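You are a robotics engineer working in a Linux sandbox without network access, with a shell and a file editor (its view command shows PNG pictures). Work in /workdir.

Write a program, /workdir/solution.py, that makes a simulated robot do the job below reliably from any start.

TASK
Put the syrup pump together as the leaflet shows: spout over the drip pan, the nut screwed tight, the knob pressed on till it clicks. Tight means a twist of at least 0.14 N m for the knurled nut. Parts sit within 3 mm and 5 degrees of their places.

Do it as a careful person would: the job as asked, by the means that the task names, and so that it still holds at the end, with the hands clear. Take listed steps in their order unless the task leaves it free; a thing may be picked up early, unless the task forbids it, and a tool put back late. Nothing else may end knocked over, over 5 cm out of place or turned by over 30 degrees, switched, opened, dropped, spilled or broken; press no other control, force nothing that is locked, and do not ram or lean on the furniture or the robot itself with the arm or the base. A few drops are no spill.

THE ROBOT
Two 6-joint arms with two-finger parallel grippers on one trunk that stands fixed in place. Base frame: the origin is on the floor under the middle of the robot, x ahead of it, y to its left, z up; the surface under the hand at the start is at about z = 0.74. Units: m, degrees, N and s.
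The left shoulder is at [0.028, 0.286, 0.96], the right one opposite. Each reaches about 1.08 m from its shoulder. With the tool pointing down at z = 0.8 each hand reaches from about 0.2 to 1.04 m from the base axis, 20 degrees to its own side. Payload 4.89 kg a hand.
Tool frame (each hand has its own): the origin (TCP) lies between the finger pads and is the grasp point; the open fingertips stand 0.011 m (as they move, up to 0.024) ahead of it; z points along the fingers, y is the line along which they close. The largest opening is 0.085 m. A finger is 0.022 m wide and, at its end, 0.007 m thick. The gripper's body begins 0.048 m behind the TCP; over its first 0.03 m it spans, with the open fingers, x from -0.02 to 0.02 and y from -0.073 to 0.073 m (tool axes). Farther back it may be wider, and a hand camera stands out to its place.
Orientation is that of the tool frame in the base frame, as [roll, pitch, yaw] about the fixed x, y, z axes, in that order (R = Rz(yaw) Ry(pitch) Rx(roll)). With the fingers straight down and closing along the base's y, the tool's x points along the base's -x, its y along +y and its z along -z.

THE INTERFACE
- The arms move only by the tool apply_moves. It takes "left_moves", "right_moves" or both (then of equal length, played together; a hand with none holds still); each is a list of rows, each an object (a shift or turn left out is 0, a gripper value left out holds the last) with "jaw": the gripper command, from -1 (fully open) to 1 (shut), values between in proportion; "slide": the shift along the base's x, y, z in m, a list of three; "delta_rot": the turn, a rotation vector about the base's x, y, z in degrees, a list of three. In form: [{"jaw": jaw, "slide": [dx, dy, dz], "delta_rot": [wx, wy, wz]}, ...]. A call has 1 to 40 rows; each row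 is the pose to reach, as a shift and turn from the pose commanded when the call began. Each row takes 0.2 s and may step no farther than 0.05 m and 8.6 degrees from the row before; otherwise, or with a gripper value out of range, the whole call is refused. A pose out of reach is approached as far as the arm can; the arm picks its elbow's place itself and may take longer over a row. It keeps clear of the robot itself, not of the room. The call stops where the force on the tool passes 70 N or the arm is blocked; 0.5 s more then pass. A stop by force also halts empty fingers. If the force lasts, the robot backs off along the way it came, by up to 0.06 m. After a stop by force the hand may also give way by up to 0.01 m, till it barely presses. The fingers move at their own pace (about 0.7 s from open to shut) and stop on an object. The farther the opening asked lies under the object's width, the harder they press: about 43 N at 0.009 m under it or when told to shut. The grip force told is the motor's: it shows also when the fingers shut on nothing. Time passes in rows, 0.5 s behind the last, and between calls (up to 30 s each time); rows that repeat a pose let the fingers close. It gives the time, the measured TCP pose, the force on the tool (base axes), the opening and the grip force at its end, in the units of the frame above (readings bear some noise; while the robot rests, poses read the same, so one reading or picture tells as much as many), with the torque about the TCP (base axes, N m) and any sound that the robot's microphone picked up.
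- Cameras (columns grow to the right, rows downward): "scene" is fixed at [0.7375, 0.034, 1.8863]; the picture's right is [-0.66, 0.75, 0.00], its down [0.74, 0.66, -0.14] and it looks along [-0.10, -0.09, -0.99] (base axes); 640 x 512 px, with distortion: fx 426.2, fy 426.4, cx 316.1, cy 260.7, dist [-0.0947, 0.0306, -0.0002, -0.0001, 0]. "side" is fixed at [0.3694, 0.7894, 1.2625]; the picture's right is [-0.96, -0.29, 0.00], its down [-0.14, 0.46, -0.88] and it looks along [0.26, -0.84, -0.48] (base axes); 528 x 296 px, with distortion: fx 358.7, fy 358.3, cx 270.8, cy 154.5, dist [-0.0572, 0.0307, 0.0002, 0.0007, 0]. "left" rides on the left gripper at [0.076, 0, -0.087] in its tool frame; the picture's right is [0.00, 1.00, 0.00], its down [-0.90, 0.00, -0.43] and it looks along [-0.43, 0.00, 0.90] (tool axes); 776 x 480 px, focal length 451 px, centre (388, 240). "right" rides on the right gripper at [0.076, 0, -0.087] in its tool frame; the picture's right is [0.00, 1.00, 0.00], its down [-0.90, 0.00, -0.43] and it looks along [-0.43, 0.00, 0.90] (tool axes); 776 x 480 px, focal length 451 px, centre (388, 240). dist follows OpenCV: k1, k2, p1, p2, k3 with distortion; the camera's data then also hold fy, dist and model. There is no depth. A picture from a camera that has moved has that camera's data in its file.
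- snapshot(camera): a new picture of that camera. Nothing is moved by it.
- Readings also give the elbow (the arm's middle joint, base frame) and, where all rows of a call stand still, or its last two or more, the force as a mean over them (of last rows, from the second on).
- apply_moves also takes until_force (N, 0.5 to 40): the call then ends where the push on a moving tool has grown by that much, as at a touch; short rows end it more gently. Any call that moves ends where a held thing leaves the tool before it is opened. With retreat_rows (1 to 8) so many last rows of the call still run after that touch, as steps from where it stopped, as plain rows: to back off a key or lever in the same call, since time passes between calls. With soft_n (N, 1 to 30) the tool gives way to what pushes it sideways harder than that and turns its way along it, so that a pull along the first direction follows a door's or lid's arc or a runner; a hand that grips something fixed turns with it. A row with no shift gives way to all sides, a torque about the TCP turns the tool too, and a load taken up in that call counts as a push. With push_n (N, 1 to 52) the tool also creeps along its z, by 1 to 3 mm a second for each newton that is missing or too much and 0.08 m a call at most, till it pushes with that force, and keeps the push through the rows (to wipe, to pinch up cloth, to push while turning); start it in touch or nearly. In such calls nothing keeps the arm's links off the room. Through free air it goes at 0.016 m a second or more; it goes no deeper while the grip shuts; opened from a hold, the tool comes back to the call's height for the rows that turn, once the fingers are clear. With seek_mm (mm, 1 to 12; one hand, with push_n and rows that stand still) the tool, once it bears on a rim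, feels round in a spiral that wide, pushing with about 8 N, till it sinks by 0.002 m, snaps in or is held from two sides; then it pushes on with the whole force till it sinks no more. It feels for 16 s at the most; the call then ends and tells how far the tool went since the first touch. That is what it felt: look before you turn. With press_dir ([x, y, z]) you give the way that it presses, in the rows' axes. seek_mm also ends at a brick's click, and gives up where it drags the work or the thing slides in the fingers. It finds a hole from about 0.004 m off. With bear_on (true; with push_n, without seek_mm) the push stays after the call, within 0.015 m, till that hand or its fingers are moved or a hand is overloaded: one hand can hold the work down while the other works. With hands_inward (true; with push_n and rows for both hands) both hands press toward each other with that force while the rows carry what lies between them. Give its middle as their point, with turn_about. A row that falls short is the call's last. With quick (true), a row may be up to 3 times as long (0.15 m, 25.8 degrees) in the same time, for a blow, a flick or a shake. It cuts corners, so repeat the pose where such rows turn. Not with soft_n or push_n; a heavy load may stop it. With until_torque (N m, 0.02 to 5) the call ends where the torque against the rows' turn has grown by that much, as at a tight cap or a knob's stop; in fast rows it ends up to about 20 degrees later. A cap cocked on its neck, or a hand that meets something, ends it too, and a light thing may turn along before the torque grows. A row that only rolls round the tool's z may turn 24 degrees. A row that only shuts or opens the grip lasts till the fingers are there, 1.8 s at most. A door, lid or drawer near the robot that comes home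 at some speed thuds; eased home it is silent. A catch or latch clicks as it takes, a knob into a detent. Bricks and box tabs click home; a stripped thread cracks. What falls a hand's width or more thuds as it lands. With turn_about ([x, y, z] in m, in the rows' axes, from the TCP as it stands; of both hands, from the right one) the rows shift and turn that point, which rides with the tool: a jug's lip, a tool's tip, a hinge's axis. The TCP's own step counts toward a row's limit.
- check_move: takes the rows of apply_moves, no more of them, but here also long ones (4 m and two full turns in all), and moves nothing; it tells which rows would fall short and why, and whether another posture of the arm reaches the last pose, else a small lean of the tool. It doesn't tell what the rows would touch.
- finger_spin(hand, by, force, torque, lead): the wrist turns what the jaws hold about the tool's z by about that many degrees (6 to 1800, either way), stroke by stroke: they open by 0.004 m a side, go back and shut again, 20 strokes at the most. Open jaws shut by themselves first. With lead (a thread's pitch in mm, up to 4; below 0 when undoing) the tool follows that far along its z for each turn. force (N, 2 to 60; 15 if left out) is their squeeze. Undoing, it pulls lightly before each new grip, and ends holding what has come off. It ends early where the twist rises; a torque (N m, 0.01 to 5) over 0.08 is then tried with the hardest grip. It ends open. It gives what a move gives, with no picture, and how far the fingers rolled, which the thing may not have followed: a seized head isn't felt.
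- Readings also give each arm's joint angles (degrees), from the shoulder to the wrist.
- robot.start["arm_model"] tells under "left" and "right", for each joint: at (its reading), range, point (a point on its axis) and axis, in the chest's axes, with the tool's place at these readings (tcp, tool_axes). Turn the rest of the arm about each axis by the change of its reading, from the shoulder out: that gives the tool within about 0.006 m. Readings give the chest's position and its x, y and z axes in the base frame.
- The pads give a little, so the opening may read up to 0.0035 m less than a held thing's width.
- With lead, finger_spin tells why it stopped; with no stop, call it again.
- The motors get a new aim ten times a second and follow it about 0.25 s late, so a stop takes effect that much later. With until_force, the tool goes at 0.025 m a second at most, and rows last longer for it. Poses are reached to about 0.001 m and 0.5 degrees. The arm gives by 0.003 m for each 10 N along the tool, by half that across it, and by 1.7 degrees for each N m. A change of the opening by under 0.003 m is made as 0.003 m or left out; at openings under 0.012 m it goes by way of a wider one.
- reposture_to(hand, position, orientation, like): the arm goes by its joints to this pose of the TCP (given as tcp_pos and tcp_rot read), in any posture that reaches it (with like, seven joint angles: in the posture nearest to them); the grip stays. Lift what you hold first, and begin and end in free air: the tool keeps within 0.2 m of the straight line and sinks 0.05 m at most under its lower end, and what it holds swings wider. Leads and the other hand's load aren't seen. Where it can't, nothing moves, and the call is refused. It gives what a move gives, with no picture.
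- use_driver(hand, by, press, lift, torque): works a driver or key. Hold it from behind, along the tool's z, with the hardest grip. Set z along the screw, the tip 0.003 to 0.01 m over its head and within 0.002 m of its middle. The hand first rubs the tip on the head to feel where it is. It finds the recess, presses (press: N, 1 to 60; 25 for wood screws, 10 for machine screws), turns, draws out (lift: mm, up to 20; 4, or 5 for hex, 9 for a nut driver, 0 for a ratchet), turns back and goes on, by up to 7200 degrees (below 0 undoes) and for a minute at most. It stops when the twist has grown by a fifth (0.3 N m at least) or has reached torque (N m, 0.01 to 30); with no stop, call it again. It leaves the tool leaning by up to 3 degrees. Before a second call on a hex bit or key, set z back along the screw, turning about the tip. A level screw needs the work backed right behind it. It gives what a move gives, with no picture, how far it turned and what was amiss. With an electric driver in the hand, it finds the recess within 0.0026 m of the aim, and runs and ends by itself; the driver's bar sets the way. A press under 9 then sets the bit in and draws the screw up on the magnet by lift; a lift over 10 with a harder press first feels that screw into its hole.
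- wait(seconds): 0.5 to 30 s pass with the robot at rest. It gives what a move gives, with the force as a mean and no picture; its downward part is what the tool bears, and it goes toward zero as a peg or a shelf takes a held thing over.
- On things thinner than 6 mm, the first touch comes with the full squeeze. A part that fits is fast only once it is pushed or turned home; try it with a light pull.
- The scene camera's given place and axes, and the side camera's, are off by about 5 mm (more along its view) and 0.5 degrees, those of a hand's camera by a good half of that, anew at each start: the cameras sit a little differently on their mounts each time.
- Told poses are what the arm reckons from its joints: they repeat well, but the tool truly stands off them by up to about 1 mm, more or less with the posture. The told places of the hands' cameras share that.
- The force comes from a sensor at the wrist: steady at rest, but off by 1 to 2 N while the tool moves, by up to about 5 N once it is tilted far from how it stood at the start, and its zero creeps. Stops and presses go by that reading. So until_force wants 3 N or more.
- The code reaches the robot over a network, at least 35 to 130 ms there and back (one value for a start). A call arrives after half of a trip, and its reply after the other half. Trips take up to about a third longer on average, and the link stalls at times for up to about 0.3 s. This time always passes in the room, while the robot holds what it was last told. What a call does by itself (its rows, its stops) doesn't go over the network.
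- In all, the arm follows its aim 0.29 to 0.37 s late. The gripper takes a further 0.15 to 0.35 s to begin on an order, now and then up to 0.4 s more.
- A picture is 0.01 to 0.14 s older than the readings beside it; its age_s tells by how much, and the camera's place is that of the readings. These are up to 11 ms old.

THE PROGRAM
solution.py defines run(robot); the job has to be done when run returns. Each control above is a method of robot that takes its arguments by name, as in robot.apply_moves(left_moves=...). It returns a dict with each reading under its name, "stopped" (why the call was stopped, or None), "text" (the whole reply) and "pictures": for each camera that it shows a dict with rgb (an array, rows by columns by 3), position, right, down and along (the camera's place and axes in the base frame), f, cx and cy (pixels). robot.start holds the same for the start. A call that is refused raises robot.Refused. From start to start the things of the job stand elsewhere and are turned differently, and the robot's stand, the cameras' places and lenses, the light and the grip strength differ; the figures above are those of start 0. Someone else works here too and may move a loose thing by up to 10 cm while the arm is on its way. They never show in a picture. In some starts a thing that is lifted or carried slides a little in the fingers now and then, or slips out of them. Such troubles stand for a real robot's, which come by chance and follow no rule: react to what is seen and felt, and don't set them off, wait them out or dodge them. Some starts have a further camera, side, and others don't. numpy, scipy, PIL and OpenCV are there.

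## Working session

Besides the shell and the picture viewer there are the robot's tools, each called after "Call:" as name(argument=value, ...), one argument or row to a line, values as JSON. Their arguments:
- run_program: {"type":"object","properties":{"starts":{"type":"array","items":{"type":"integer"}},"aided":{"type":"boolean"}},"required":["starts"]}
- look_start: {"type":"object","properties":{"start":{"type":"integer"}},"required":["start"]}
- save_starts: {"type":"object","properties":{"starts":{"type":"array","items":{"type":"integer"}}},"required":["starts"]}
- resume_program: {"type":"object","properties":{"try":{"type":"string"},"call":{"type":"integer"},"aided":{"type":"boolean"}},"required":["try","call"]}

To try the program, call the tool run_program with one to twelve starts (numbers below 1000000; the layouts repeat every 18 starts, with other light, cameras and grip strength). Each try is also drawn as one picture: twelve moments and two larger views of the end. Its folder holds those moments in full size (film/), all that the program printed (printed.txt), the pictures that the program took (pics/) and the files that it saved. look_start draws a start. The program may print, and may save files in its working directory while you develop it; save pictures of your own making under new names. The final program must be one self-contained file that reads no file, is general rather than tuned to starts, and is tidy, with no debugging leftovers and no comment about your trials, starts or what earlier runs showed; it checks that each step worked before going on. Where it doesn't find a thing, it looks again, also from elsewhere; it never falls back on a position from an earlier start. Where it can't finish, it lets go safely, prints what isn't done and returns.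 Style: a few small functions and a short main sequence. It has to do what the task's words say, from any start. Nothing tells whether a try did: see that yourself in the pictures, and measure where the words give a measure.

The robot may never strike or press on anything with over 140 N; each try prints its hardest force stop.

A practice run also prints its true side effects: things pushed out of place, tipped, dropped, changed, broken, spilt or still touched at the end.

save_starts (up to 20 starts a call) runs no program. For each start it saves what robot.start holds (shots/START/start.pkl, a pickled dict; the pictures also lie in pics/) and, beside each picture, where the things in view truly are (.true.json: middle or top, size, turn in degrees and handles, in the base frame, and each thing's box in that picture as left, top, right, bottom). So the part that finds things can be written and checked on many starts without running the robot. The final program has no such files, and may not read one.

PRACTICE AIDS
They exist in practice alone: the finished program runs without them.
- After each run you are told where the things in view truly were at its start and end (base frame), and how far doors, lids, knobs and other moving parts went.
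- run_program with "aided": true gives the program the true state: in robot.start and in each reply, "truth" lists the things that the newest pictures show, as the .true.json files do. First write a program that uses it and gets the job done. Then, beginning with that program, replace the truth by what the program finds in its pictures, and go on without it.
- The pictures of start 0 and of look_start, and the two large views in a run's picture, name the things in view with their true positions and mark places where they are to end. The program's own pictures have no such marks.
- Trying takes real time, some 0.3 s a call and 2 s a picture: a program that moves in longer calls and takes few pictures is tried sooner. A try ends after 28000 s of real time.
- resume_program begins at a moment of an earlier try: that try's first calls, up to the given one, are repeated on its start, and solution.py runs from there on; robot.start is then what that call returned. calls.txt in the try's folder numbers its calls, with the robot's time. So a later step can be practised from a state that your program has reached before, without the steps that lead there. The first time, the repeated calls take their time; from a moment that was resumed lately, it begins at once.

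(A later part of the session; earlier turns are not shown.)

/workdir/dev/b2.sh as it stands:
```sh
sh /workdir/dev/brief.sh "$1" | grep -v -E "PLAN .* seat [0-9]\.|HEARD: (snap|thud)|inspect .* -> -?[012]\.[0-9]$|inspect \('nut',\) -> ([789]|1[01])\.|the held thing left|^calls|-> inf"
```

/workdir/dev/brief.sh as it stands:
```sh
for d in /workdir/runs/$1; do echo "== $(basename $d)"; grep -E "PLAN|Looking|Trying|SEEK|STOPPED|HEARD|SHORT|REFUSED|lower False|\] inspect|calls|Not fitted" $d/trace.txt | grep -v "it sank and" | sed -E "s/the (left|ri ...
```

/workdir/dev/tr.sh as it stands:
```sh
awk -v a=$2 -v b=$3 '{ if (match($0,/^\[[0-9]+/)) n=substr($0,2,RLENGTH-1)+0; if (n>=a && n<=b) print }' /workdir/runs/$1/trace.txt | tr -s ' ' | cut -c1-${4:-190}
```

Call:
run_program(
  starts=[162,163,164,165,166,167,168,169,170,171,172,173],
  aided=true,
)

```text
start 162: the program ran to its end; ended at 1300 s after 643 calls; force stops 0; side effects: sy pump was dropped, not set down; sy plunger was dropped, not set down; picture: runs/035_start162/film.png
truly, at the start (base frame, m): syrup jar middle [0.633, 0.136, 0.79], turned -14.0 degrees; pump body middle [0.712, -0.427, 0.766], turned -15.0 degrees; plunger middle [0.647, -0.256, 0.805], turned -69.0 degrees; knurled nut middle [0.515, 0.292, 0.749], turned 163.0 degrees; pump knob middle [0.411, -0.365, 0.754], turned -57.0 degrees; leaflet middle [0.955, 0.123, 0.873], turned -96.0 degrees; pump stand middle [0.63, -0.211, 0.79], turned -69.0 degrees
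truly, at the end (base frame, m): syrup jar middle [0.62, -0.02, 0.81], turned -91.0 degrees; pump body middle [0.589, -0.019, 0.841], turned -92.0 degrees; plunger middle [0.64, -0.021, 0.897], turned -39.0 degrees; knurled nut middle [0.64, -0.021, 0.902], turned 122.0 degrees; pump knob middle [0.64, -0.021, 0.957], turned -94.0 degrees
The pump is put together.

start 163: the program ran to its end; ended at 1946 s after 532 calls; force stops 0; side effects: none; picture: runs/035_start163/film.png
truly, at the start (base frame, m): syrup jar middle [0.837, 0.078, 0.79], turned 20.0 degrees; pump body middle [0.703, -0.175, 0.772], turned 167.0 degrees; plunger middle [0.79, -0.173, 0.806], turned -103.0 degrees; knurled nut middle [0.805, 0.188, 0.749], turned -164.0 degrees; pump knob middle [0.801, -0.308, 0.754], turned 17.0 degrees
truly, at the end (base frame, m): syrup jar middle [0.72, 0.08, 0.81], turned -91.0 degrees; pump body middle [0.54, -0.2, 0.766], turned -52.0 degrees; plunger middle [0.79, -0.175, 0.806], turned -102.0 degrees; knurled nut middle [0.805, 0.188, 0.749], turned -164.0 degrees; pump knob middle [0.801, -0.308, 0.754], turned 17.0 degrees
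Not fitted: body, plunger, nut, knob.

start 164: the program ran to its end; ended at 1313 s after 459 calls; force stops 0; side effects: none; picture: runs/035_start164/film.png
truly, at the start (base frame, m): syrup jar middle [0.691, 0.045, 0.79], turned 74.0 degrees; pump body middle [0.881, 0.023, 0.766], turned -177.0 degrees; plunger middle [0.713, -0.334, 0.805], turned -76.0 degrees; knurled nut middle [0.57, 0.175, 0.749], turned 37.0 degrees; pump knob middle [0.642, -0.586, 0.754], turned -123.0 degrees; pump stand middle [0.702, -0.288, 0.79], turned -76.0 degrees
truly, at the end (base frame, m): syrup jar middle [0.771, -0.12, 0.81], turned -90.0 degrees; pump body middle [0.74, -0.12, 0.841], turned -91.0 degrees; plunger middle [1.117, -0.573, 0.75], turned 161.0 degrees; knurled nut middle [0.57, 0.175, 0.749], turned 37.0 degrees; pump knob middle [0.642, -0.586, 0.754], turned -123.0 degrees
Not fitted: plunger, nut, knob.

start 165: the program ran to its end; ended at 1597 s after 522 calls; force stops 0; side effects: sy plunger on the floor; sy pump was dropped, not set down; sy jar was dropped, not set down; picture: runs/035_start165/film.png
truly, at the start (base frame, m): syrup jar middle [0.82, 0.186, 0.79], turned 71.0 degrees; pump body middle [0.821, 0.077, 0.766], turned 93.0 degrees; plunger middle [0.761, -0.277, 0.805], turned -71.0 degrees; knurled nut middle [0.826, 0.274, 0.749], turned 115.0 degrees; pump knob middle [0.957, -0.293, 0.754], turned -10.0 degrees; pump stand middle [0.745, -0.232, 0.79], turned -71.0 degrees
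truly, at the end (base frame, m): syrup jar middle [0.819, -0.07, 0.81], turned 90.0 degrees; pump body middle [0.788, -0.07, 0.841], turned -90.0 degrees; plunger middle [1.137, -0.624, 0.01], turned 112.0 degrees; knurled nut middle [0.826, 0.274, 0.749], turned 115.0 degrees; pump knob middle [0.957, -0.293, 0.754], turned -10.0 degrees
ABORT

start 166: the program ran to its end; ended at 1489 s after 556 calls; force stops 0; side effects: none; picture: runs/035_start166/film.png
truly, at the start (base frame, m): syrup jar middle [0.743, 0.335, 0.79], turned 133.0 degrees; pump body middle [0.816, 0.225, 0.766], turned 142.0 degrees; plunger middle [0.806, -0.199, 0.805], turned -105.0 degrees; knurled nut middle [0.928, 0.489, 0.749], turned 55.0 degrees; pump knob middle [0.811, -0.318, 0.754], turned -4.0 degrees; pump stand middle [0.818, -0.153, 0.79], turned -105.0 degrees
truly, at the end (base frame, m): syrup jar middle [0.669, 0.618, 0.768], turned -89.0 degrees; pump body middle [0.59, 0.25, 0.766], turned -150.0 degrees; plunger middle [0.806, -0.199, 0.805], turned -105.0 degrees; knurled nut middle [0.59, 0.49, 0.749], turned 55.0 degrees; pump knob middle [0.811, -0.318, 0.754], turned -4.0 degrees
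Not fitted: jar, body, plunger, nut, knob.

start 167: the program ran to its end; ended at 1473 s after 674 calls; force stops 0; side effects: sy plunger was dropped, not set down; sy jar was dropped, not set down; sy pump was dropped, not set down; picture: runs/035_start167/film.png
truly, at the start (base frame, m): syrup jar middle [0.908, 0.342, 0.79], turned 154.0 degrees; pump body middle [0.817, -0.273, 0.772], turned 63.0 degrees; plunger middle [0.882, -0.204, 0.806], turned -55.0 degrees; knurled nut middle [0.759, 0.212, 0.749], turned -10.0 degrees; pump knob middle [0.826, -0.541, 0.754], turned 18.0 degrees
truly, at the end (base frame, m): syrup jar middle [0.77, -0.02, 0.81], turned 90.0 degrees; pump body middle [0.74, -0.02, 0.841], turned -91.0 degrees; plunger middle [0.791, -0.021, 0.897], turned -133.0 degrees; knurled nut middle [0.791, -0.021, 0.902], turned -87.0 degrees; pump knob middle [0.791, -0.021, 0.957], turned 68.0 degrees
The pump is put together.

start 168: the program ran to its end; ended at 1414 s after 498 calls; force stops 0; side effects: none; picture: runs/035_start168/film.png
truly, at the start (base frame, m): syrup jar middle [0.884, 0.245, 0.79], turned -111.0 degrees; pump body middle [0.793, 0.158, 0.766], turned 78.0 degrees; plunger middle [0.778, -0.314, 0.805], turned -62.0 degrees; knurled nut middle [0.638, 0.164, 0.749], turned 173.0 degrees; pump knob middle [0.685, -0.529, 0.754], turned 59.0 degrees; pump stand middle [0.755, -0.272, 0.79], turned -62.0 degrees
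truly, at the end (base frame, m): syrup jar middle [0.819, -0.071, 0.81], turned -90.0 degrees; pump body middle [0.788, -0.071, 0.841], turned -90.0 degrees; plunger middle [0.956, -0.079, 0.75], turned -20.0 degrees; knurled nut middle [0.576, 0.181, 0.749], turned 179.0 degrees; pump knob middle [0.685, -0.529, 0.754], turned 59.0 degrees
Not fitted: plunger, nut, knob.

start 169: the program ran to its end; ended at 1666 s after 732 calls; force stops 0; side effects: sy plunger was dropped, not set down; sy pump was dropped, not set down; picture: runs/035_start169/film.png
truly, at the start (base frame, m): syrup jar middle [0.663, 0.127, 0.79], turned -27.0 degrees; pump body middle [0.534, -0.262, 0.766], turned -157.0 degrees; plunger middle [0.782, -0.293, 0.805], turned -94.0 degrees; knurled nut middle [0.659, 0.353, 0.749], turned 72.0 degrees; pump knob middle [0.697, -0.424, 0.754], turned 18.0 degrees; pump stand middle [0.785, -0.245, 0.79], turned -94.0 degrees
truly, at the end (base frame, m): syrup jar middle [0.72, -0.07, 0.81], turned -91.0 degrees; pump body middle [0.688, -0.069, 0.841], turned -92.0 degrees; plunger middle [0.739, -0.071, 0.897], turned 137.0 degrees; knurled nut middle [0.739, -0.071, 0.902], turned 13.0 degrees; pump knob middle [0.739, -0.071, 0.957], turned -152.0 degrees
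The pump is put together.

start 170: the program ran to its end; ended at 2088 s after 866 calls; force stops 0; side effects: none; picture: runs/035_start170/film.png
truly, at the start (base frame, m): syrup jar middle [0.768, 0.194, 0.79], turned -173.0 degrees; pump body middle [0.631, -0.267, 0.766], turned -58.0 degrees; plunger middle [0.783, -0.297, 0.805], turned -93.0 degrees; knurled nut middle [0.656, 0.186, 0.749], turned 168.0 degrees; pump knob middle [0.614, -0.357, 0.754], turned 143.0 degrees; pump stand middle [0.786, -0.249, 0.79], turned -93.0 degrees
truly, at the end (base frame, m): syrup jar middle [0.72, -0.07, 0.81], turned -91.0 degrees; pump body middle [0.688, -0.069, 0.841], turned -92.0 degrees; plunger middle [0.739, -0.071, 0.897], turned -69.0 degrees; knurled nut middle [0.739, -0.071, 0.902], turned 160.0 degrees; pump knob middle [0.739, -0.07, 0.957], turned 53.0 degrees
The pump is put together.

start 171: the program ran to its end; ended at 1844 s after 609 calls; force stops 0; side effects: none; picture: runs/035_start171/film.png
truly, at the start (base frame, m): syrup jar middle [0.714, 0.235, 0.79], turned -136.0 degrees; pump body middle [0.89, -0.05, 0.766], turned 142.0 degrees; plunger middle [0.755, -0.188, 0.805], turned -90.0 degrees; knurled nut middle [0.622, 0.14, 0.749], turned 88.0 degrees; pump knob middle [0.675, -0.261, 0.754], turned -166.0 degrees; pump stand middle [0.755, -0.14, 0.79], turned -90.0 degrees
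truly, at the end (base frame, m): syrup jar middle [0.72, 0.03, 0.81], turned 90.0 degrees; pump body middle [0.784, -0.046, 0.817], turned -96.0 degrees; plunger middle [0.753, -0.191, 0.805], turned -91.0 degrees; knurled nut middle [0.622, 0.14, 0.749], turned 88.0 degrees; pump knob middle [0.675, -0.261, 0.754], turned -166.0 degrees; pump stand middle [0.754, -0.144, 0.79], turned -91.0 degrees; leaflet middle [1.07, -0.02, 0.873], turned -93.0 degrees
ABORT

start 172: the program ran to its end; ended at 1326 s after 618 calls; force stops 0; side effects: none; picture: runs/035_start172/film.png
truly, at the start (base frame, m): syrup jar middle [0.397, -0.048, 0.79], turned 80.0 degrees; pump body middle [0.437, -0.165, 0.765], turned -99.0 degrees; plunger middle [0.694, -0.344, 0.805], turned -92.0 degrees; knurled nut middle [0.543, 0.058, 0.749], turned 146.0 degrees; pump knob middle [0.593, -0.424, 0.754], turned 40.0 degrees; leaflet middle [0.902, -0.013, 0.873], turned -89.0 degrees; pump stand middle [0.696, -0.296, 0.79], turned -92.0 degrees
truly, at the end (base frame, m): syrup jar middle [0.62, -0.12, 0.81], turned 89.0 degrees; pump body middle [0.588, -0.119, 0.841], turned -92.0 degrees; plunger middle [0.64, -0.12, 0.897], turned -143.0 degrees; knurled nut middle [0.639, -0.121, 0.902], turned -59.0 degrees; pump knob middle [0.64, -0.12, 0.957], turned -143.0 degrees
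The pump is put together.

start 173: the program ran to its end; ended at 1298 s after 598 calls; force stops 0; side effects: none; picture: runs/035_start173/film.png
truly, at the start (base frame, m): syrup jar middle [0.632, 0.367, 0.79], turned 45.0 degrees; pump body middle [0.425, -0.297, 0.766], turned 7.0 degrees; plunger middle [0.584, -0.348, 0.805], turned -88.0 degrees; knurled nut middle [0.723, 0.067, 0.749], turned 0.0 degrees; pump knob middle [0.712, -0.443, 0.754], turned -151.0 degrees; pump stand middle [0.583, -0.3, 0.79], turned -88.0 degrees
truly, at the end (base frame, m): syrup jar middle [0.67, -0.12, 0.81], turned 89.0 degrees; pump body middle [0.64, -0.119, 0.841], turned -92.0 degrees; plunger middle [0.691, -0.121, 0.897], turned 71.0 degrees; knurled nut middle [0.691, -0.121, 0.902], turned 114.0 degrees; pump knob middle [0.691, -0.121, 0.957], turned -36.0 degrees
The pump is put together.
```

```bash
cd /workdir; for s in 163 164 166 168 171; do sh dev/b2.sh "035_start$s" | cut -c1-150; done
```

```text
== 035_start163
Trying again: the jar left the fingers
Looking whether it fell into its seat: the jar left the fingers
[328 1216s] PLAN DROPPED body [693.  65. 965.]
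Looking whether it fell into its seat: the body left the fingers
[336 1226s] inspect ('body',) -> 8.1
[355 1306s] PLAN SHOVE body
[376 1370s] PLAN SHOVE body
[400 1445s] PLAN SHOVE body
[421 1516s] PLAN SHOVE body
[441 1592s] PLAN SHOVE body
[460 1663s] PLAN SHOVE body
[480 1736s] PLAN SHOVE body
[499 1808s] PLAN SHOVE body
[519 1881s] PLAN SHOVE body
Not fitted: body, plunger, nut, knob.
== 035_start164
[48 144s] PLAN DROPPED jar [723.  -9. 920.]
Looking whether it fell into its seat: the jar left the fingers
Looking whether it fell into its seat: the body left the fingers
[289 676s] PLAN DROPPED plunger [ 785. -196.  942.]
Looking whether it fell into its seat: the plunger left the fingers
[306 714s] PLAN SHOVE plunger
[323 779s] PLAN SHOVE plunger
[341 848s] PLAN SHOVE plunger
[359 917s] PLAN SHOVE plunger
[377 985s] PLAN SHOVE plunger
[395 1053s] PLAN SHOVE plunger
[413 1121s] PLAN SHOVE plunger
[431 1188s] PLAN SHOVE plunger
[449 1257s] PLAN SHOVE plunger
Not fitted: plunger, nut, knob.
== 035_start166
[48 138s] PLAN DROPPED jar [820.  30. 920.]
Looking whether it fell into its seat: the jar left the fingers
[161 546s] PLAN body ASIDE 0.1 left 27 [  0. -20.  25.] lean 34 34
[219 709s] PLAN SHOVE jar
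[268 824s] PLAN SHOVE jar
[320 945s] PLAN nut ASIDE 1.2 left 37 [ 0.  0. 14.] lean 0 0
[372 1056s] PLAN SHOVE jar
[416 1168s] PLAN SHOVE jar
[459 1255s] PLAN SHOVE jar
[502 1359s] PLAN SHOVE jar
[545 1452s] PLAN SHOVE jar
Not fitted: jar, body, plunger, nut, knob.
== 035_start168
Looking whether it fell into its seat: the jar left the fingers
Trying again: the jar left the fingers
[166 386s] PLAN DROPPED body [781.  20. 905.]
Looking whether it fell into its seat: the body left the fingers
[184 432s] PLAN body ASIDE 2.8 left 27 [  0. -20.  25.] lean 30 29
Looking whether it fell into its seat: the body left the fingers
[329 762s] PLAN DROPPED plunger [ 837. -156.  920.]
Looking whether it fell into its seat: the plunger left the fingers
[347 801s] PLAN SHOVE plunger
[364 868s] PLAN SHOVE plunger
[381 933s] PLAN SHOVE plunger
[398 999s] PLAN SHOVE plunger
[415 1066s] PLAN SHOVE plunger
[435 1144s] PLAN SHOVE plunger
[452 1212s] PLAN SHOVE plunger
[469 1278s] PLAN SHOVE plunger
[489 1359s] PLAN SHOVE plunger
Not fitted: plunger, nut, knob.
== 035_start171
[46 144s] PLAN DROPPED jar [728.  78. 919.]
Looking whether it fell into its seat: the jar left the fingers
[92 238s] PLAN SHOVE jar
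[141 349s] PLAN SHOVE jar
[186 457s] PLAN SHOVE jar
[287 855s] PLAN SHOVE jar
[332 953s] PLAN SHOVE jar
[376 1064s] PLAN jar seat 10.9 left 3 [ -5. -48. 103.] lean 44 45
[462 1232s] PLAN DROPPED body [740.  14. 982.]
Looking whether it fell into its seat: the body left the fingers
[540 1548s] PLAN SHOVE body
```

```bash
cd /workdir && sh dev/tr.sh 035_start163 20 470 | cut -c1-170 | grep -v "housing\|leaflet" | head -90
```

```text
[81 344s] locate 9.7 sh 0.74 moved 0.1mm 0.1d jar [839.6 78.7 790.7] yaw -159.8 tilt 0.2 ERR [2.6 0.7 0.7] yaw 20.0 tilt 0
[81 344s] locate 5.8 sh 0.64 moved 0.5mm 0.1d jar [1348.7 -339.6 897. ] yaw -176.4 tilt 92.7 ERR [ 511.7 -417.6 107. ] yaw 20.0 tilt 0
[81 344s] locate 5.1 sh 0.64 moved 6.9mm 0.8d jar [699.6 84.2 783.9] yaw 90.3 tilt 179.2 ERR [-137.4 6.2 -6.1] yaw 20.0 tilt 0
[81 344s] locate 0.4 sh 0.33 moved 1.2mm 0.8d jar [358.6 465.2 827.9] yaw -174.4 tilt 100.4 ERR [-478.4 387.2 37.9] yaw 20.0 tilt 0
[81 344s] locate 8.2 sh 0.68 moved 0.4mm 0.3d jar [838.3 78.5 791.9] yaw 19.9 tilt 0.6 ERR [1.3 0.5 1.9] yaw 20.0 tilt 0
[81 344s] locate 1.7 sh 0.41 moved 1.7mm 2.3d jar [1029. 283. 808.6] yaw 68.9 tilt 150.7 ERR [192. 205. 18.6] yaw 20.0 tilt 0
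[81 344s] locate 8.3 sh 0.74 moved 7.0mm 0.0d nut [807. 188.2 748.9] yaw -0.0 tilt 0.0 ERR [ 2. 0.2 -0.1] yaw -164.0 tilt 0
[81 344s] locate 8.1 sh 0.76 moved 2.8mm 0.1d stand [ 796.1 -124.8 789.2] yaw -102.6 tilt 0.1 ERR [ 3.1 -1.8 -0.8] yaw -103.0 tilt 0
[81 344s] PLAN jar seat 2.1 left 56 [ 0. 38. 91.] lean 0 0
[95 ] STOPPED: stopped in row 11 (left hand): the held thing left the tool; the commanded pose is now the measured one
Trying again: the jar left the fingers
[158 674s] locate 7.4 sh 0.78 moved 1.9mm 0.3d jar [837.5 78.8 790.6] yaw -160.0 tilt 0.2 ERR [-3.5 15.8 0.6] yaw 10.0 tilt 0
[158 674s] locate 8.5 sh 0.76 moved 0.6mm 0.3d jar [843. 63.4 790.7] yaw -169.5 tilt 0.3 ERR [2. 0.4 0.7] yaw 10.0 tilt 0
[158 674s] locate 6.0 sh 0.60 moved 0.2mm 0.8d jar [1353.7 -347.5 896.8] yaw 176.9 tilt 92.4 ERR [ 512.7 -410.5 106.8] yaw 10.0 tilt 0
[158 674s] locate 8.7 sh 0.73 moved 0.4mm 0.2d jar [841.7 63. 791.6] yaw -169.6 tilt 0.2 ERR [ 0.7 -0. 1.6] yaw 10.0 tilt 0
[158 674s] locate 2.0 sh 0.48 moved 3.9mm 1.5d jar [1003.3 217.9 812.5] yaw 33.8 tilt 87.9 ERR [162.3 154.9 22.5] yaw 10.0 tilt 0
[158 674s] locate 3.9 sh 0.71 moved 0.1mm 0.0d jar [1107.3 253. 884.8] yaw 144.5 tilt 99.7 ERR [266.3 190. 94.8] yaw 10.0 tilt 0
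[158 674s] locate 4.2 sh 0.58 moved 4.1mm 4.4d jar [ 770.9 -113.8 783.8] yaw 145.3 tilt 113.6 ERR [ -70.1 -176.8 -6.2] yaw 10.0 tilt 0
[158 674s] locate 1.4 sh 0.54 moved 1.8mm 0.0d nut [808.5 189.2 748.9] yaw -0.0 tilt 0.0 ERR [ 3.5 1.2 -0.1] yaw -164.0 tilt 0
[158 674s] locate 10.5 sh 0.72 moved 2.0mm 0.2d stand [ 794.2 -124. 788.6] yaw -102.8 tilt 0.1 ERR [ 1.2 -1. -1.4] yaw -103.0 tilt 0
[158 674s] PLAN jar seat 2.4 left 56 [ 0. 38. 91.] lean 0 0
[172 728s] pre 6.4 sh 0.73 moved 1.1mm 0.2d jar [841. 64. 791.2] yaw -169.5 tilt 0.1 ERR [ -0. 1. -48.8] yaw 10.0 tilt 0
[174 729s] load 7.0 sh 0.75 moved 1.7mm 0.4d jar [841.2 63.3 839.6] yaw -169.4 tilt 0.4 ERR [ 0.2 0.3 -0.4] yaw 10.0 tilt 0
[175 insert jar] STOPPED: stopped in row 5 (left hand): the held thing left the tool; the commanded pose is now the measured one
Looking whether it fell into its seat: the jar left the fingers
[182 742s] inspect 0.7 sh 0.38 moved 18.3mm 0.5d jar [719.5 85.1 792.3] yaw 90.3 tilt 0.4 ERR [-144.5 7.1 2.3] yaw 13.0 tilt 0
[182 742s] inspect ('jar',) -> inf
[242 1014s] locate 9.1 sh 0.72 moved 0.5mm 0.3d jar [864. 79.7 790.7] yaw 13.2 tilt 0.4 ERR [0. 1.7 0.7] yaw 13.0 tilt 0
[242 1014s] locate 5.7 sh 0.59 moved 0.3mm 0.6d jar [ 484.6 -637.6 792.9] yaw 37.1 tilt 106.1 ERR [-379.4 -715.6 2.9] yaw 13.0 tilt 0
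[242 1014s] locate 5.9 sh 0.63 moved 0.2mm 0.1d jar [1345.5 -338.7 897.5] yaw -175.3 tilt 92.7 ERR [ 481.5 -416.7 107.5] yaw 13.0 tilt 0
[242 1014s] locate 4.2 sh 0.51 moved 0.4mm 0.4d jar [733.7 101.9 886.8] yaw -32.3 tilt 113.9 ERR [-130.3 23.9 96.8] yaw 13.0 tilt 0
[242 1014s] locate 1.5 sh 0.43 moved 0.2mm 0.1d jar [1032.7 283.5 809.2] yaw -1.2 tilt 150.7 ERR [168.7 205.5 19.2] yaw 13.0 tilt 0
[242 1014s] locate 3.3 sh 0.48 moved 4.7mm 3.7d jar [ 768.6 -134.2 780.2] yaw 141.9 tilt 102.7 ERR [ -95.4 -212.2 -9.8] yaw 13.0 tilt 0
[242 1014s] locate 7.0 sh 0.66 moved 3.1mm 0.0d nut [805.5 190.1 749. ] yaw -0.0 tilt 0.0 ERR [0.5 2.1 0. ] yaw -164.0 tilt 0
[242 1014s] locate 10.6 sh 0.65 moved 1.4mm 0.4d stand [ 793.6 -122.9 788.5] yaw -102.4 tilt 0.2 ERR [ 0.6 0.1 -1.5] yaw -103.0 tilt 0
[242 1014s] PLAN jar seat 0.7 left 56 [ 0. 0. 91.] lean 0 0
[259 1080s] pre 8.7 sh 0.75 moved 2.5mm 0.3d jar [863.8 77.6 790.8] yaw 13.1 tilt 0.1 ERR [ -0.2 -0.4 -49.2] yaw 13.0 tilt 0
[261 1081s] load 9.1 sh 0.76 moved 1.1mm 0.2d jar [863.5 77.8 839.8] yaw 13.1 tilt 0.3 ERR [-0.5 -0.2 -0.2] yaw 13.0 tilt 0
[264 1088s] load 8.8 sh 0.75 moved 0.9mm 0.3d jar [719.1 80.8 900.1] yaw -89.6 tilt 0.5 ERR [0.1 0.8 0.1] yaw -90.0 tilt 0
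[271 1095s] load 8.9 sh 0.76 moved 0.5mm 0.1d jar [721. 80.3 884.2] yaw -89.5 tilt 0.2 ERR [-0. 0.3 0.2] yaw -90.0 tilt 1
[278 1103s] press 6N steps 7 over floor 10.9 -> -1.0 side [-0.7 -0.7] peak [-0.4, 0.1, -1.2] end [ 0.3 -0.1 -0.3 0.08 0.08 -0.01]
[280 1110s] lower True [ 0.4 -1.3 2. ]
[291 1120s] press 8N steps 11 over floor 5.0 -> 2.2 side [-0.6 -0.3] peak [-2.2, -0.3, 9.8] end [ 2.9 0.1 2.2 0.17 -0.29 0.02]
[299 1131s] inspect 9.4 sh 0.66 moved 1.4mm 0.6d jar [720.2 82.1 810.8] yaw 89.8 tilt 0.2 ERR [0.2 2.1 0.8] yaw -91.0 tilt 0
[299 1131s] inspect ('jar',) -> 1.3
[309 1158s] locate 12.9 sh 0.76 moved 0.1mm 0.1d body [ 703.1 -175.4 772.8] yaw -12.0 tilt 76.6 ERR [ 0.1 -0.4 0.8] yaw 167.0 tilt 77
[309 1158s] locate 1.3 sh 0.42 moved 18.3mm 3.9d plunger [ 714. -163.6 750. ] yaw -30.0 tilt 93.8 ERR [-75. 9.4 -56. ] yaw -103.0 tilt 9
[309 1158s] locate 8.3 sh 0.77 moved 7.9mm 0.0d knob [ 802.3 -307.2 754. ] yaw -0.0 tilt 0.0 ERR [ 1.3 0.8 -0. ] yaw 17.0 tilt 0
[309 1158s] locate 10.3 sh 0.66 moved 1.9mm 0.5d stand [ 795.1 -122. 789.3] yaw -102.9 tilt 0.2 ERR [ 2.1 1. -0.7] yaw -103.0 tilt 0
[309 1158s] PLAN body seat 2.3 right 27 [ 0. -20. 25.] lean 47 30
[315 1187s] sight 5.9 sh 0.70 moved 2.8mm 0.4d jar [720.3 79.3 810.4] yaw 89.4 tilt 0.2 ERR [ 0.3 -0.7 0.4] yaw -91.0 tilt 0
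[324 1206s] pre 6.7 sh 0.67 moved 2.1mm 0.3d body [ 701.6 -176.9 772.9] yaw -12.9 tilt 76.5 ERR [ -1.4 -0.9 -48.1] yaw 165.0 tilt 76
[326 1207s] load 5.6 sh 0.64 moved 1.8mm 1.1d body [ 701. -176.6 821.3] yaw -16.9 tilt 76.0 ERR [-2. -0.6 0.3] yaw 165.0 tilt 76
[328 1216s] PLAN DROPPED body [693. 65. 965.]
Looking whether it fell into its seat: the body left the fingers
[336 1226s] inspect 3.9 sh 0.48 moved 1.7mm 0.2d body [691.2 79.6 849.8] yaw 90.0 tilt 0.1 ERR [-114.8 84.6 32.8] yaw -82.0 tilt 78
[336 1226s] inspect 5.6 sh 0.62 moved 1.5mm 0.0d jar [721.6 78.7 810.9] yaw 89.4 tilt 0.2 ERR [ 1.6 -1.3 0.9] yaw -91.0 tilt 0
[336 1226s] inspect ('body',) -> 8.1
[355 1306s] locate 4.9 sh 0.48 moved 4.4mm 2.8d body [664.4 111.3 801.8] yaw -179.9 tilt 160.0 ERR [-141.6 116.3 -15.2] yaw -82.0 tilt 78
[355 1306s] locate 7.6 sh 0.69 moved 2.9mm 3.6d body [807.2 -5.3 814.8] yaw 98.1 tilt 77.5 ERR [ 1.2 -0.3 -2.2] yaw -82.0 tilt 78
[355 1306s] locate 13.6 sh 0.73 moved 3.4mm 0.5d stand [ 794.8 -125.5 789.5] yaw -102.4 tilt 0.3 ERR [ 1.8 -2.5 -0.5] yaw -103.0 tilt 0
[355 1306s] PLAN SHOVE body
[376 1370s] locate 8.7 sh 0.70 moved 1.7mm 3.4d body [783. -8. 815.5] yaw 98.8 tilt 77.4 ERR [ 0. -1. -1.5] yaw -81.0 tilt 78
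[376 1370s] locate 13.9 sh 0.74 moved 0.3mm 0.1d stand [ 794.8 -125.5 789.2] yaw -102.3 tilt 0.4 ERR [ 1.8 -2.5 -0.8] yaw -103.0 tilt 0
[376 1370s] PLAN SHOVE body
[400 1445s] locate 10.4 sh 0.73 moved 3.3mm 5.7d body [663.7 -36.3 815.8] yaw 88.4 tilt 77.1 ERR [ 0.7 1.7 -1.2] yaw -91.0 tilt 78
[400 1445s] locate 13.4 sh 0.72 moved 1.1mm 1.0d stand [ 794.9 -124.5 789.2] yaw -101.4 tilt 0.5 ERR [ 1.9 0.5 -0.8] yaw -102.0 tilt 0
[400 1445s] PLAN SHOVE body
[421 1516s] locate 10.0 sh 0.72 moved 2.2mm 4.5d body [657.7 -37.8 816.6] yaw 88.6 tilt 77.0 ERR [ 0.7 1.2 -0.4] yaw -91.0 tilt 78
[421 1516s] locate 13.1 sh 0.71 moved 0.2mm 0.1d stand [ 794.7 -124.6 789.2] yaw -101.4 tilt 0.6 ERR [ 1.7 0.4 -0.8] yaw -102.0 tilt 0
[421 1516s] PLAN SHOVE body
[441 1592s] locate 10.7 sh 0.74 moved 4.3mm 1.8d body [653.7 -38.2 816.4] yaw 88.5 tilt 77.0 ERR [ 0.7 0.8 -0.6] yaw -91.0 tilt 78
[441 1592s] locate 13.5 sh 0.73 moved 0.2mm 0.1d stand [ 794.7 -124.6 789. ] yaw -101.4 tilt 0.7 ERR [ 1.7 0.4 -1. ] yaw -102.0 tilt 0
[441 1592s] PLAN SHOVE body
[460 1663s] locate 10.6 sh 0.73 moved 2.2mm 1.1d body [648.1 -38.5 816.2] yaw 88.4 tilt 77.2 ERR [ 1.1 1.5 -0.8] yaw -91.0 tilt 78
[460 1663s] locate 13.9 sh 0.74 moved 0.1mm 0.1d stand [ 794.8 -124.6 789. ] yaw -101.4 tilt 0.7 ERR [ 1.8 0.4 -1. ] yaw -102.0 tilt 0
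[460 1663s] PLAN SHOVE body
```

View /workdir/runs/035_start163/film.png

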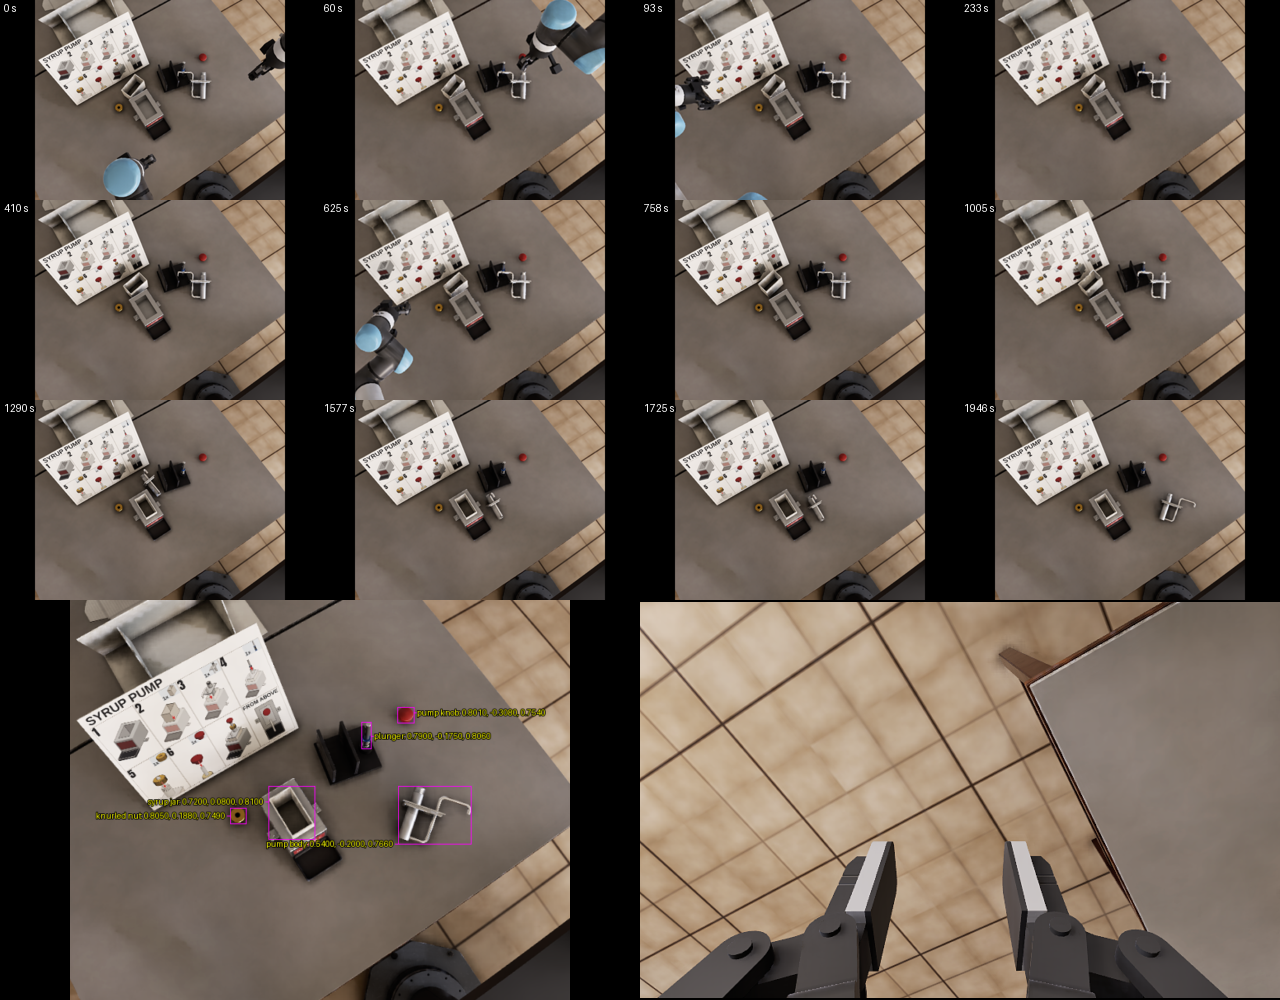

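```bash
cd /workdir && for a in "164 290 460" "168 330 500" "166 50 560" "171 50 610"; do set -- $a; echo == $1; sh dev/tr.sh 035_start$1 $2 $3 | cut -c1-170 | grep -v "housing\|leaflet\| stand " | sed 's/moved [0-9.]*mm [0-9.]*d//' | head -48; done
```

```text
== 164
[297 687s] inspect -1.2 sh 0.22  plunger [ 785.8 -120.8 894.8] yaw 90.4 tilt 3.2 ERR [-325.2 453.2 144.8] yaw 142.0 tilt 90
[297 687s] inspect ('plunger',) -> inf
[306 714s] locate 12.1 sh 0.80  plunger [1110.4 -572.6 750.1] yaw 67.8 tilt 90.6 ERR [-0.6 1.4 0.1] yaw 142.0 tilt 90
[306 714s] PLAN SHOVE plunger
[323 779s] locate 11.3 sh 0.76  plunger [1113. -573.6 749.7] yaw 63.8 tilt 90.4 ERR [ 0. 0.4 -0.3] yaw 148.0 tilt 90
[323 779s] PLAN SHOVE plunger
[341 848s] locate 11.1 sh 0.75  plunger [1115.5 -573.1 748.9] yaw 67.5 tilt 90.3 ERR [ 0.5 0.9 -1.1] yaw 155.0 tilt 90
[341 848s] PLAN SHOVE plunger
[359 917s] locate 10.1 sh 0.70  plunger [1116.3 -572.7 749.2] yaw 76.9 tilt 90.3 ERR [ 0.3 1.3 -0.8] yaw 158.0 tilt 90
[359 917s] PLAN SHOVE plunger
[377 985s] locate 10.1 sh 0.71  plunger [1116.2 -572.6 749.5] yaw 76.4 tilt 90.3 ERR [ 0.2 1.4 -0.5] yaw 159.0 tilt 90
[377 985s] PLAN SHOVE plunger
[395 1053s] locate 10.8 sh 0.74  plunger [1115.4 -572.6 750. ] yaw -144.0 tilt 89.9 ERR [-0.6 1.4 0. ] yaw 159.0 tilt 90
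[395 1053s] PLAN SHOVE plunger
[413 1121s] locate 10.5 sh 0.73  plunger [1116.4 -572.5 749.5] yaw 90.5 tilt 90.1 ERR [ 0.4 1.5 -0.5] yaw 159.0 tilt 90
[413 1121s] PLAN SHOVE plunger
[431 1188s] locate 10.6 sh 0.72  plunger [1116. -572.6 749.9] yaw 84.4 tilt 90.2 ERR [ 0. 1.4 -0.1] yaw 160.0 tilt 90
[431 1188s] PLAN SHOVE plunger
[449 1257s] locate 9.9 sh 0.69  plunger [1117.5 -571.8 748.8] yaw 87.5 tilt 90.2 ERR [ 1.5 2.2 -1.2] yaw 160.0 tilt 90
[449 1257s] PLAN SHOVE plunger
Not fitted: plunger, nut, knob.
calls 460 pictures 90 clock 1313.0 cpu 478
== 168
[337 772s] inspect 2.2 sh 0.44  plunger [837.9 -76.3 945.3] yaw 89.7 tilt 5.2 ERR [-60.1 51.7 195.3] yaw -65.0 tilt 90
[337 772s] inspect ('plunger',) -> inf
[347 801s] locate 10.6 sh 0.77  plunger [ 898.2 -127.9 748.7] yaw 170.9 tilt 90.1 ERR [ 0.2 0.1 -1.3] yaw -65.0 tilt 90
[347 801s] PLAN SHOVE plunger
[364 868s] locate 10.2 sh 0.80  plunger [932.5 -92.9 748.6] yaw -127.8 tilt 90.4 ERR [-0.5 0.1 -1.4] yaw -41.0 tilt 90
[364 868s] PLAN SHOVE plunger
[381 933s] locate 10.3 sh 0.81  plunger [931.8 -91.3 748.4] yaw -135.2 tilt 90.2 ERR [-0.2 -0.3 -1.6] yaw -42.0 tilt 90
[381 933s] PLAN SHOVE plunger
[398 999s] locate 10.7 sh 0.81  plunger [931.1 -92.7 748.6] yaw -139.1 tilt 90.1 ERR [ 0.1 0.3 -1.4] yaw -43.0 tilt 90
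[398 999s] PLAN SHOVE plunger
[415 1066s] locate 7.2 sh 0.74  plunger [946.3 -48.2 748. ] yaw 53.3 tilt 89.7 ERR [ 0.3 0.8 -2. ] yaw -33.0 tilt 90
[415 1066s] PLAN SHOVE plunger
[435 1144s] locate 7.0 sh 0.72  plunger [949.3 -62.2 747.8] yaw -120.2 tilt 90.9 ERR [-0.7 -2.2 -2.2] yaw -27.0 tilt 90
[435 1144s] PLAN SHOVE plunger
[452 1212s] locate 8.7 sh 0.79  plunger [952.2 -70.5 748.9] yaw -99.2 tilt 90.2 ERR [ 0.2 -0.5 -1.1] yaw -24.0 tilt 90
[452 1212s] PLAN SHOVE plunger
[469 1278s] locate 7.8 sh 0.76  plunger [958.4 -27.9 749. ] yaw -112.6 tilt 90.2 ERR [-0.6 -0.9 -1. ] yaw -24.0 tilt 90
[469 1278s] PLAN SHOVE plunger
[489 1359s] locate 6.5 sh 0.73  plunger [964.6 -45. 747.9] yaw -108.6 tilt 90.9 ERR [-0.4 -2. -2.1] yaw -17.0 tilt 90
[489 1359s] PLAN SHOVE plunger
Not fitted: plunger, nut, knob.
calls 499 pictures 102 clock 1413.8 cpu 668
== 166
[56 149s] inspect -0.2 sh 0.29  jar [821.5 32.3 824.5] yaw 90.7 tilt 0.1 ERR [-122.5 -219.7 56.5] yaw -173.0 tilt 90
[56 149s] inspect ('jar',) -> inf
[155 534s] locate 9.9 sh 0.78  jar [945.4 252.1 768.5] yaw 171.7 tilt 89.7 ERR [1.4 0.1 0.5] yaw -173.0 tilt 90
[155 534s] locate 4.6 sh 0.64  jar [ 823. -120.7 793.4] yaw -105.7 tilt 91.3 ERR [-121. -372.7 25.4] yaw -173.0 tilt 90
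[155 534s] locate 9.1 sh 0.77  jar [945.7 252.2 768.3] yaw -178.7 tilt 90.0 ERR [1.7 0.2 0.3] yaw -173.0 tilt 90
[155 534s] locate 4.4 sh 0.54  jar [367.8 501.1 811.2] yaw 159.2 tilt 102.7 ERR [-576.2 249.1 43.2] yaw -173.0 tilt 90
[155 534s] locate 3.6 sh 0.51  jar [353.9 10.9 787.7] yaw 70.1 tilt 110.7 ERR [-590.1 -241.1 19.7] yaw -173.0 tilt 90
[155 534s] locate 5.1 sh 0.63  jar [385.7 -56.4 869.3] yaw 90.0 tilt 90.3 ERR [-558.3 -308.4 101.3] yaw -173.0 tilt 90
[155 534s] locate 12.0 sh 0.76  body [817.2 223.7 766.6] yaw -41.3 tilt 79.0 ERR [ 1.2 -1.3 0.6] yaw 142.0 tilt 79
[161 546s] locate 11.5 sh 0.72  body [816.7 224.1 767.9] yaw -43.2 tilt 78.9 ERR [ 0.7 -0.9 1.9] yaw 142.0 tilt 79
[161 546s] locate 6.2 sh 0.64  jar [945.9 252.5 768.7] yaw 172.1 tilt 91.4 ERR [1.9 0.5 0.7] yaw -173.0 tilt 90
[161 546s] PLAN body ASIDE 0.1 left 27 [ 0. -20. 25.] lean 34 34
[170 588s] pre 7.0 sh 0.63  body [816.2 224.4 767.8] yaw -42.7 tilt 78.8 ERR [ 0.2 -0.6 -47.2] yaw 142.0 tilt 79
[172 589s] load 5.9 sh 0.61  body [816.2 224.6 816.4] yaw -39.4 tilt 78.6 ERR [ 0.2 -0.4 1.4] yaw 142.0 tilt 79
[219 709s] locate 10.3 sh 0.76  jar [945.4 252.2 768.2] yaw 171.5 tilt 89.7 ERR [1.4 0.2 0.2] yaw -173.0 tilt 90
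[219 709s] PLAN SHOVE jar
[268 824s] locate 11.5 sh 0.72  jar [901. 326.9 769.3] yaw -174.0 tilt 89.8 ERR [1. 0.9 1.3] yaw -164.0 tilt 90
[268 824s] PLAN SHOVE jar
[314 934s] locate 11.1 sh 0.78  jar [871.2 414.8 768.7] yaw -169.6 tilt 90.1 ERR [1.2 0.8 0.7] yaw -175.0 tilt 90
[314 934s] locate 1.9 sh 0.41  nut [922.6 484.9 758.8] yaw -177.3 tilt 90.0 ERR [-5.4 -4.1 9.8] yaw 55.0 tilt 0
[320 945s] locate 7.6 sh 0.68  nut [927.9 488.9 748.9] yaw 0.1 tilt 3.5 ERR [-0.1 -0.1 -0.1] yaw 55.0 tilt 0
[320 945s] locate 9.9 sh 0.80  jar [870.7 413.9 768.1] yaw -142.4 tilt 90.2 ERR [ 0.7 -0.1 0.1] yaw -175.0 tilt 90
[320 945s] PLAN nut ASIDE 1.2 left 37 [ 0. 0. 14.] lean 0 0
[328 967s] pre 4.4 sh 0.64  nut [928.2 489.4 749.2] yaw -0.0 tilt 0.0 ERR [ 0.2 0.4 -49.8] yaw 55.0 tilt 0
[330 968s] load 4.5 sh 0.65  nut [927.9 488.8 799.2] yaw -0.1 tilt 0.2 ERR [-0.1 -0.2 0.2] yaw 55.0 tilt 0
[372 1056s] locate 11.5 sh 0.76  jar [871.4 414.8 768.3] yaw -179.7 tilt 89.9 ERR [1.4 0.8 0.3] yaw -175.0 tilt 90
[372 1056s] PLAN SHOVE jar
[416 1168s] locate 11.2 sh 0.79  jar [810.1 521. 769.1] yaw -3.6 tilt 89.5 ERR [1.1 1. 1.1] yaw -164.0 tilt 90
[416 1168s] PLAN SHOVE jar
[459 1255s] locate 11.6 sh 0.79  jar [797.7 534.1 768.6] yaw 175.2 tilt 89.4 ERR [0.7 1.1 0.6] yaw -161.0 tilt 90
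[459 1255s] locate -0.9 sh 0.00  nut [589.8 490. 748.8] yaw -0.1 tilt 0.3 ERR [-0.2 -0. -0.2] yaw 55.0 tilt 0
[459 1255s] PLAN SHOVE jar
[502 1359s] locate 10.6 sh 0.72  jar [735.3 583.9 768.9] yaw -146.9 tilt 90.0 ERR [0.3 0.9 0.9] yaw -146.0 tilt 90
[502 1359s] locate 6.7 sh 0.66  nut [591.2 489.8 749. ] yaw -0.1 tilt 0.3 ERR [ 1.2 -0.2 0. ] yaw 55.0 tilt 0
[502 1359s] PLAN SHOVE jar
[545 1452s] locate 10.9 sh 0.78  jar [723.3 590.8 769.1] yaw -149.8 tilt 91.3 ERR [0.3 0.8 1.1] yaw -144.0 tilt 90
[545 1452s] locate 6.9 sh 0.68  nut [591.1 490.1 749.2] yaw -0.2 tilt 0.3 ERR [1.1 0.1 0.2] yaw 55.0 tilt 0
[545 1452s] PLAN SHOVE jar
Not fitted: jar, body, plunger, nut, knob.
calls 557 pictures 138 clock 1488.5 cpu 774
== 171
[54 155s] inspect -0.2 sh 0.31  jar [723.9 35.3 809.6] yaw 89.2 tilt 0.5 ERR [ -95.1 -103.7 41.6] yaw 2.0 tilt 90
[54 155s] inspect ('jar',) -> inf
[92 238s] locate 11.5 sh 0.74  jar [821.7 138.7 766.7] yaw 161.9 tilt 89.7 ERR [ 2.7 -0.3 -1.3] yaw 2.0 tilt 90
[92 238s] PLAN SHOVE jar
[141 349s] locate 11.6 sh 0.74  jar [809.4 177. 767.1] yaw 13.2 tilt 89.7 ERR [ 1.4 -0. -0.9] yaw 2.0 tilt 90
[141 349s] locate 7.4 sh 0.71  nut [623.6 142.4 748.7] yaw 0.0 tilt 0.0 ERR [ 1.6 2.4 -0.3] yaw 88.0 tilt 0
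[141 349s] PLAN SHOVE jar
[186 457s] locate 11.6 sh 0.84  jar [793.3 216.4 767. ] yaw -34.9 tilt 89.7 ERR [ 1.3 -0.6 -1. ] yaw 9.0 tilt 90
[186 457s] locate 8.3 sh 0.77  nut [622.9 141.7 748.6] yaw 0.0 tilt 0.0 ERR [ 0.9 1.7 -0.4] yaw 88.0 tilt 0
[186 457s] PLAN SHOVE jar
[287 855s] locate 9.8 sh 0.65  jar [729.9 322.3 767.6] yaw -133.2 tilt 89.5 ERR [ 0.9 0.3 -0.4] yaw 18.0 tilt 90
[287 855s] locate 5.8 sh 0.58  jar [295.1 487.9 797.3] yaw 157.7 tilt 92.8 ERR [-433.9 165.9 29.3] yaw 18.0 tilt 90
[287 855s] locate 3.8 sh 0.54  jar [ 749.7 -112.1 782.9] yaw 92.9 tilt 123.7 ERR [ 20.7 -434.1 14.9] yaw 18.0 tilt 90
[287 855s] locate 2.7 sh 0.47  jar [ 924. -237.6 889.5] yaw -107.6 tilt 144.0 ERR [ 195. -559.6 121.5] yaw 18.0 tilt 90
[287 855s] locate 5.4 sh 0.64  jar [1098.1 -311.1 871.8] yaw -0.1 tilt 140.0 ERR [ 369.1 -633.1 103.8] yaw 18.0 tilt 90
[287 855s] locate 4.8 sh 0.56  jar [ 744.7 -159.3 776.2] yaw 8.0 tilt 93.4 ERR [ 15.7 -481.3 8.2] yaw 18.0 tilt 90
[287 855s] PLAN SHOVE jar
[332 953s] locate 10.4 sh 0.79  jar [704.4 323.3 767.3] yaw 3.6 tilt 89.0 ERR [ 1.4 0.3 -0.7] yaw 16.0 tilt 90
[332 953s] PLAN SHOVE jar
[376 1064s] locate 10.5 sh 0.69  jar [655. 324.9 767.4] yaw -137.4 tilt 89.4 ERR [ 1. 0.9 -0.6] yaw 16.0 tilt 90
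[376 1064s] PLAN jar seat 10.9 left 3 [ -5. -48. 103.] lean 44 45
[391 1091s] pre 7.3 sh 0.72  jar [653. 325.7 767.4] yaw -136.9 tilt 89.1 ERR [ -1. 0.7 -49.6] yaw -91.0 tilt 90
[393 1092s] load 5.9 sh 0.73  jar [652.6 325.5 818.2] yaw -28.5 tilt 90.3 ERR [-1.4 0.5 1.2] yaw -92.0 tilt 90
[397 1100s] load 4.5 sh 0.71  jar [721.7 30.1 899.6] yaw 89.8 tilt 1.0 ERR [ 0.7 0.1 -1.4] yaw 90.0 tilt 1
[404 1107s] load 4.8 sh 0.76  jar [722.6 30.6 884. ] yaw 89.8 tilt 0.5 ERR [ 0.6 -0.4 -1. ] yaw 90.0 tilt 0
[414 1117s] press 6N steps 10 over floor 11.1 -> -0.3 side [-1.9 -0.6] peak [2.0, -1.3, 3.5] end [ 0. -0.7 0.2 -0.09 -0.03 0.01]
[416 1125s] lower True [ 0.4 -1.3 2.7]
[425 1134s] press 8N steps 9 over floor 6.0 -> 1.9 side [-0.7 0.4] peak [1.9, -0.3, 7.4] end [ 0.2 0.5 1.3 -0.11 0.02 -0.02]
[433 1145s] inspect 9.6 sh 0.72  jar [721.5 30.7 809.4] yaw 89.5 tilt 0.1 ERR [ 1.5 -0.3 -0.6] yaw 90.0 tilt 0
[433 1145s] inspect ('jar',) -> -0.5
[443 1173s] locate 10.5 sh 0.72  body [888.7 -49.7 767.2] yaw -33.5 tilt 79.3 ERR [-1.3 0.3 1.2] yaw 142.0 tilt 79
[443 1173s] PLAN body seat 4.0 right 27 [ 0. -20. 25.] lean 43 45
[449 1202s] sight 1.8 sh 0.53  jar [722.3 30.3 809.5] yaw 89.6 tilt 0.1 ERR [ 2.3 -0.7 -0.5] yaw 90.0 tilt 0
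[458 1222s] pre 6.9 sh 0.65  body [889.4 -50.4 767.1] yaw -34.9 tilt 79.1 ERR [ -1.6 -0.4 -47.9] yaw 141.0 tilt 79
[460 1224s] load 4.8 sh 0.57  body [890.1 -50.5 816.3] yaw -38.2 tilt 78.9 ERR [-0.9 -0.5 1.3] yaw 141.0 tilt 79
[462 1232s] PLAN DROPPED body [740. 14. 982.]
Looking whether it fell into its seat: the body left the fingers
[470 1242s] inspect 2.5 sh 0.38  body [694.6 34.3 841.6] yaw 88.9 tilt 0.0 ERR [-108.4 81.3 24.6] yaw -96.0 tilt 78
[470 1242s] inspect ('body',) -> inf
[540 1548s] locate 6.7 sh 0.63  body [800.6 -46.2 818.6] yaw 82.8 tilt 77.6 ERR [-2.4 0.8 1.6] yaw -96.0 tilt 78
[540 1548s] locate 1.8 sh 0.39  body [791.5 -85. 820.6] yaw 137.2 tilt 65.5 ERR [-11.5 -38. 3.6] yaw -96.0 tilt 78
[540 1548s] locate 0.5 sh 0.27  body [ 899.4 -242.6 882.8] yaw 89.0 tilt 82.3 ERR [ 96.4 -195.6 65.8] yaw -96.0 tilt 78
[540 1548s] locate 2.7 sh 0.43  body [ 912.4 -276.2 895.7] yaw 87.8 tilt 27.7 ERR [ 109.4 -229.2 78.7] yaw -96.0 tilt 78
[540 1548s] locate 1.4 sh 0.40  body [1083.3 531.5 866.5] yaw 23.7 tilt 132.6 ERR [280.3 578.5 49.5] yaw -96.0 tilt 78
[540 1548s] locate 2.6 sh 0.38  body [818.5 1.9 768.4] yaw 13.8 tilt 77.2 ERR [ 15.5 48.9 -48.6] yaw -96.0 tilt 78
[540 1548s] locate 6.7 sh 0.62  plunger [ 753.6 -189.4 805.5] yaw 110.0 tilt 0.9 ERR [-0.4 1.6 0.5] yaw -91.0 tilt 0
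[540 1548s] PLAN SHOVE body
ABORT
```

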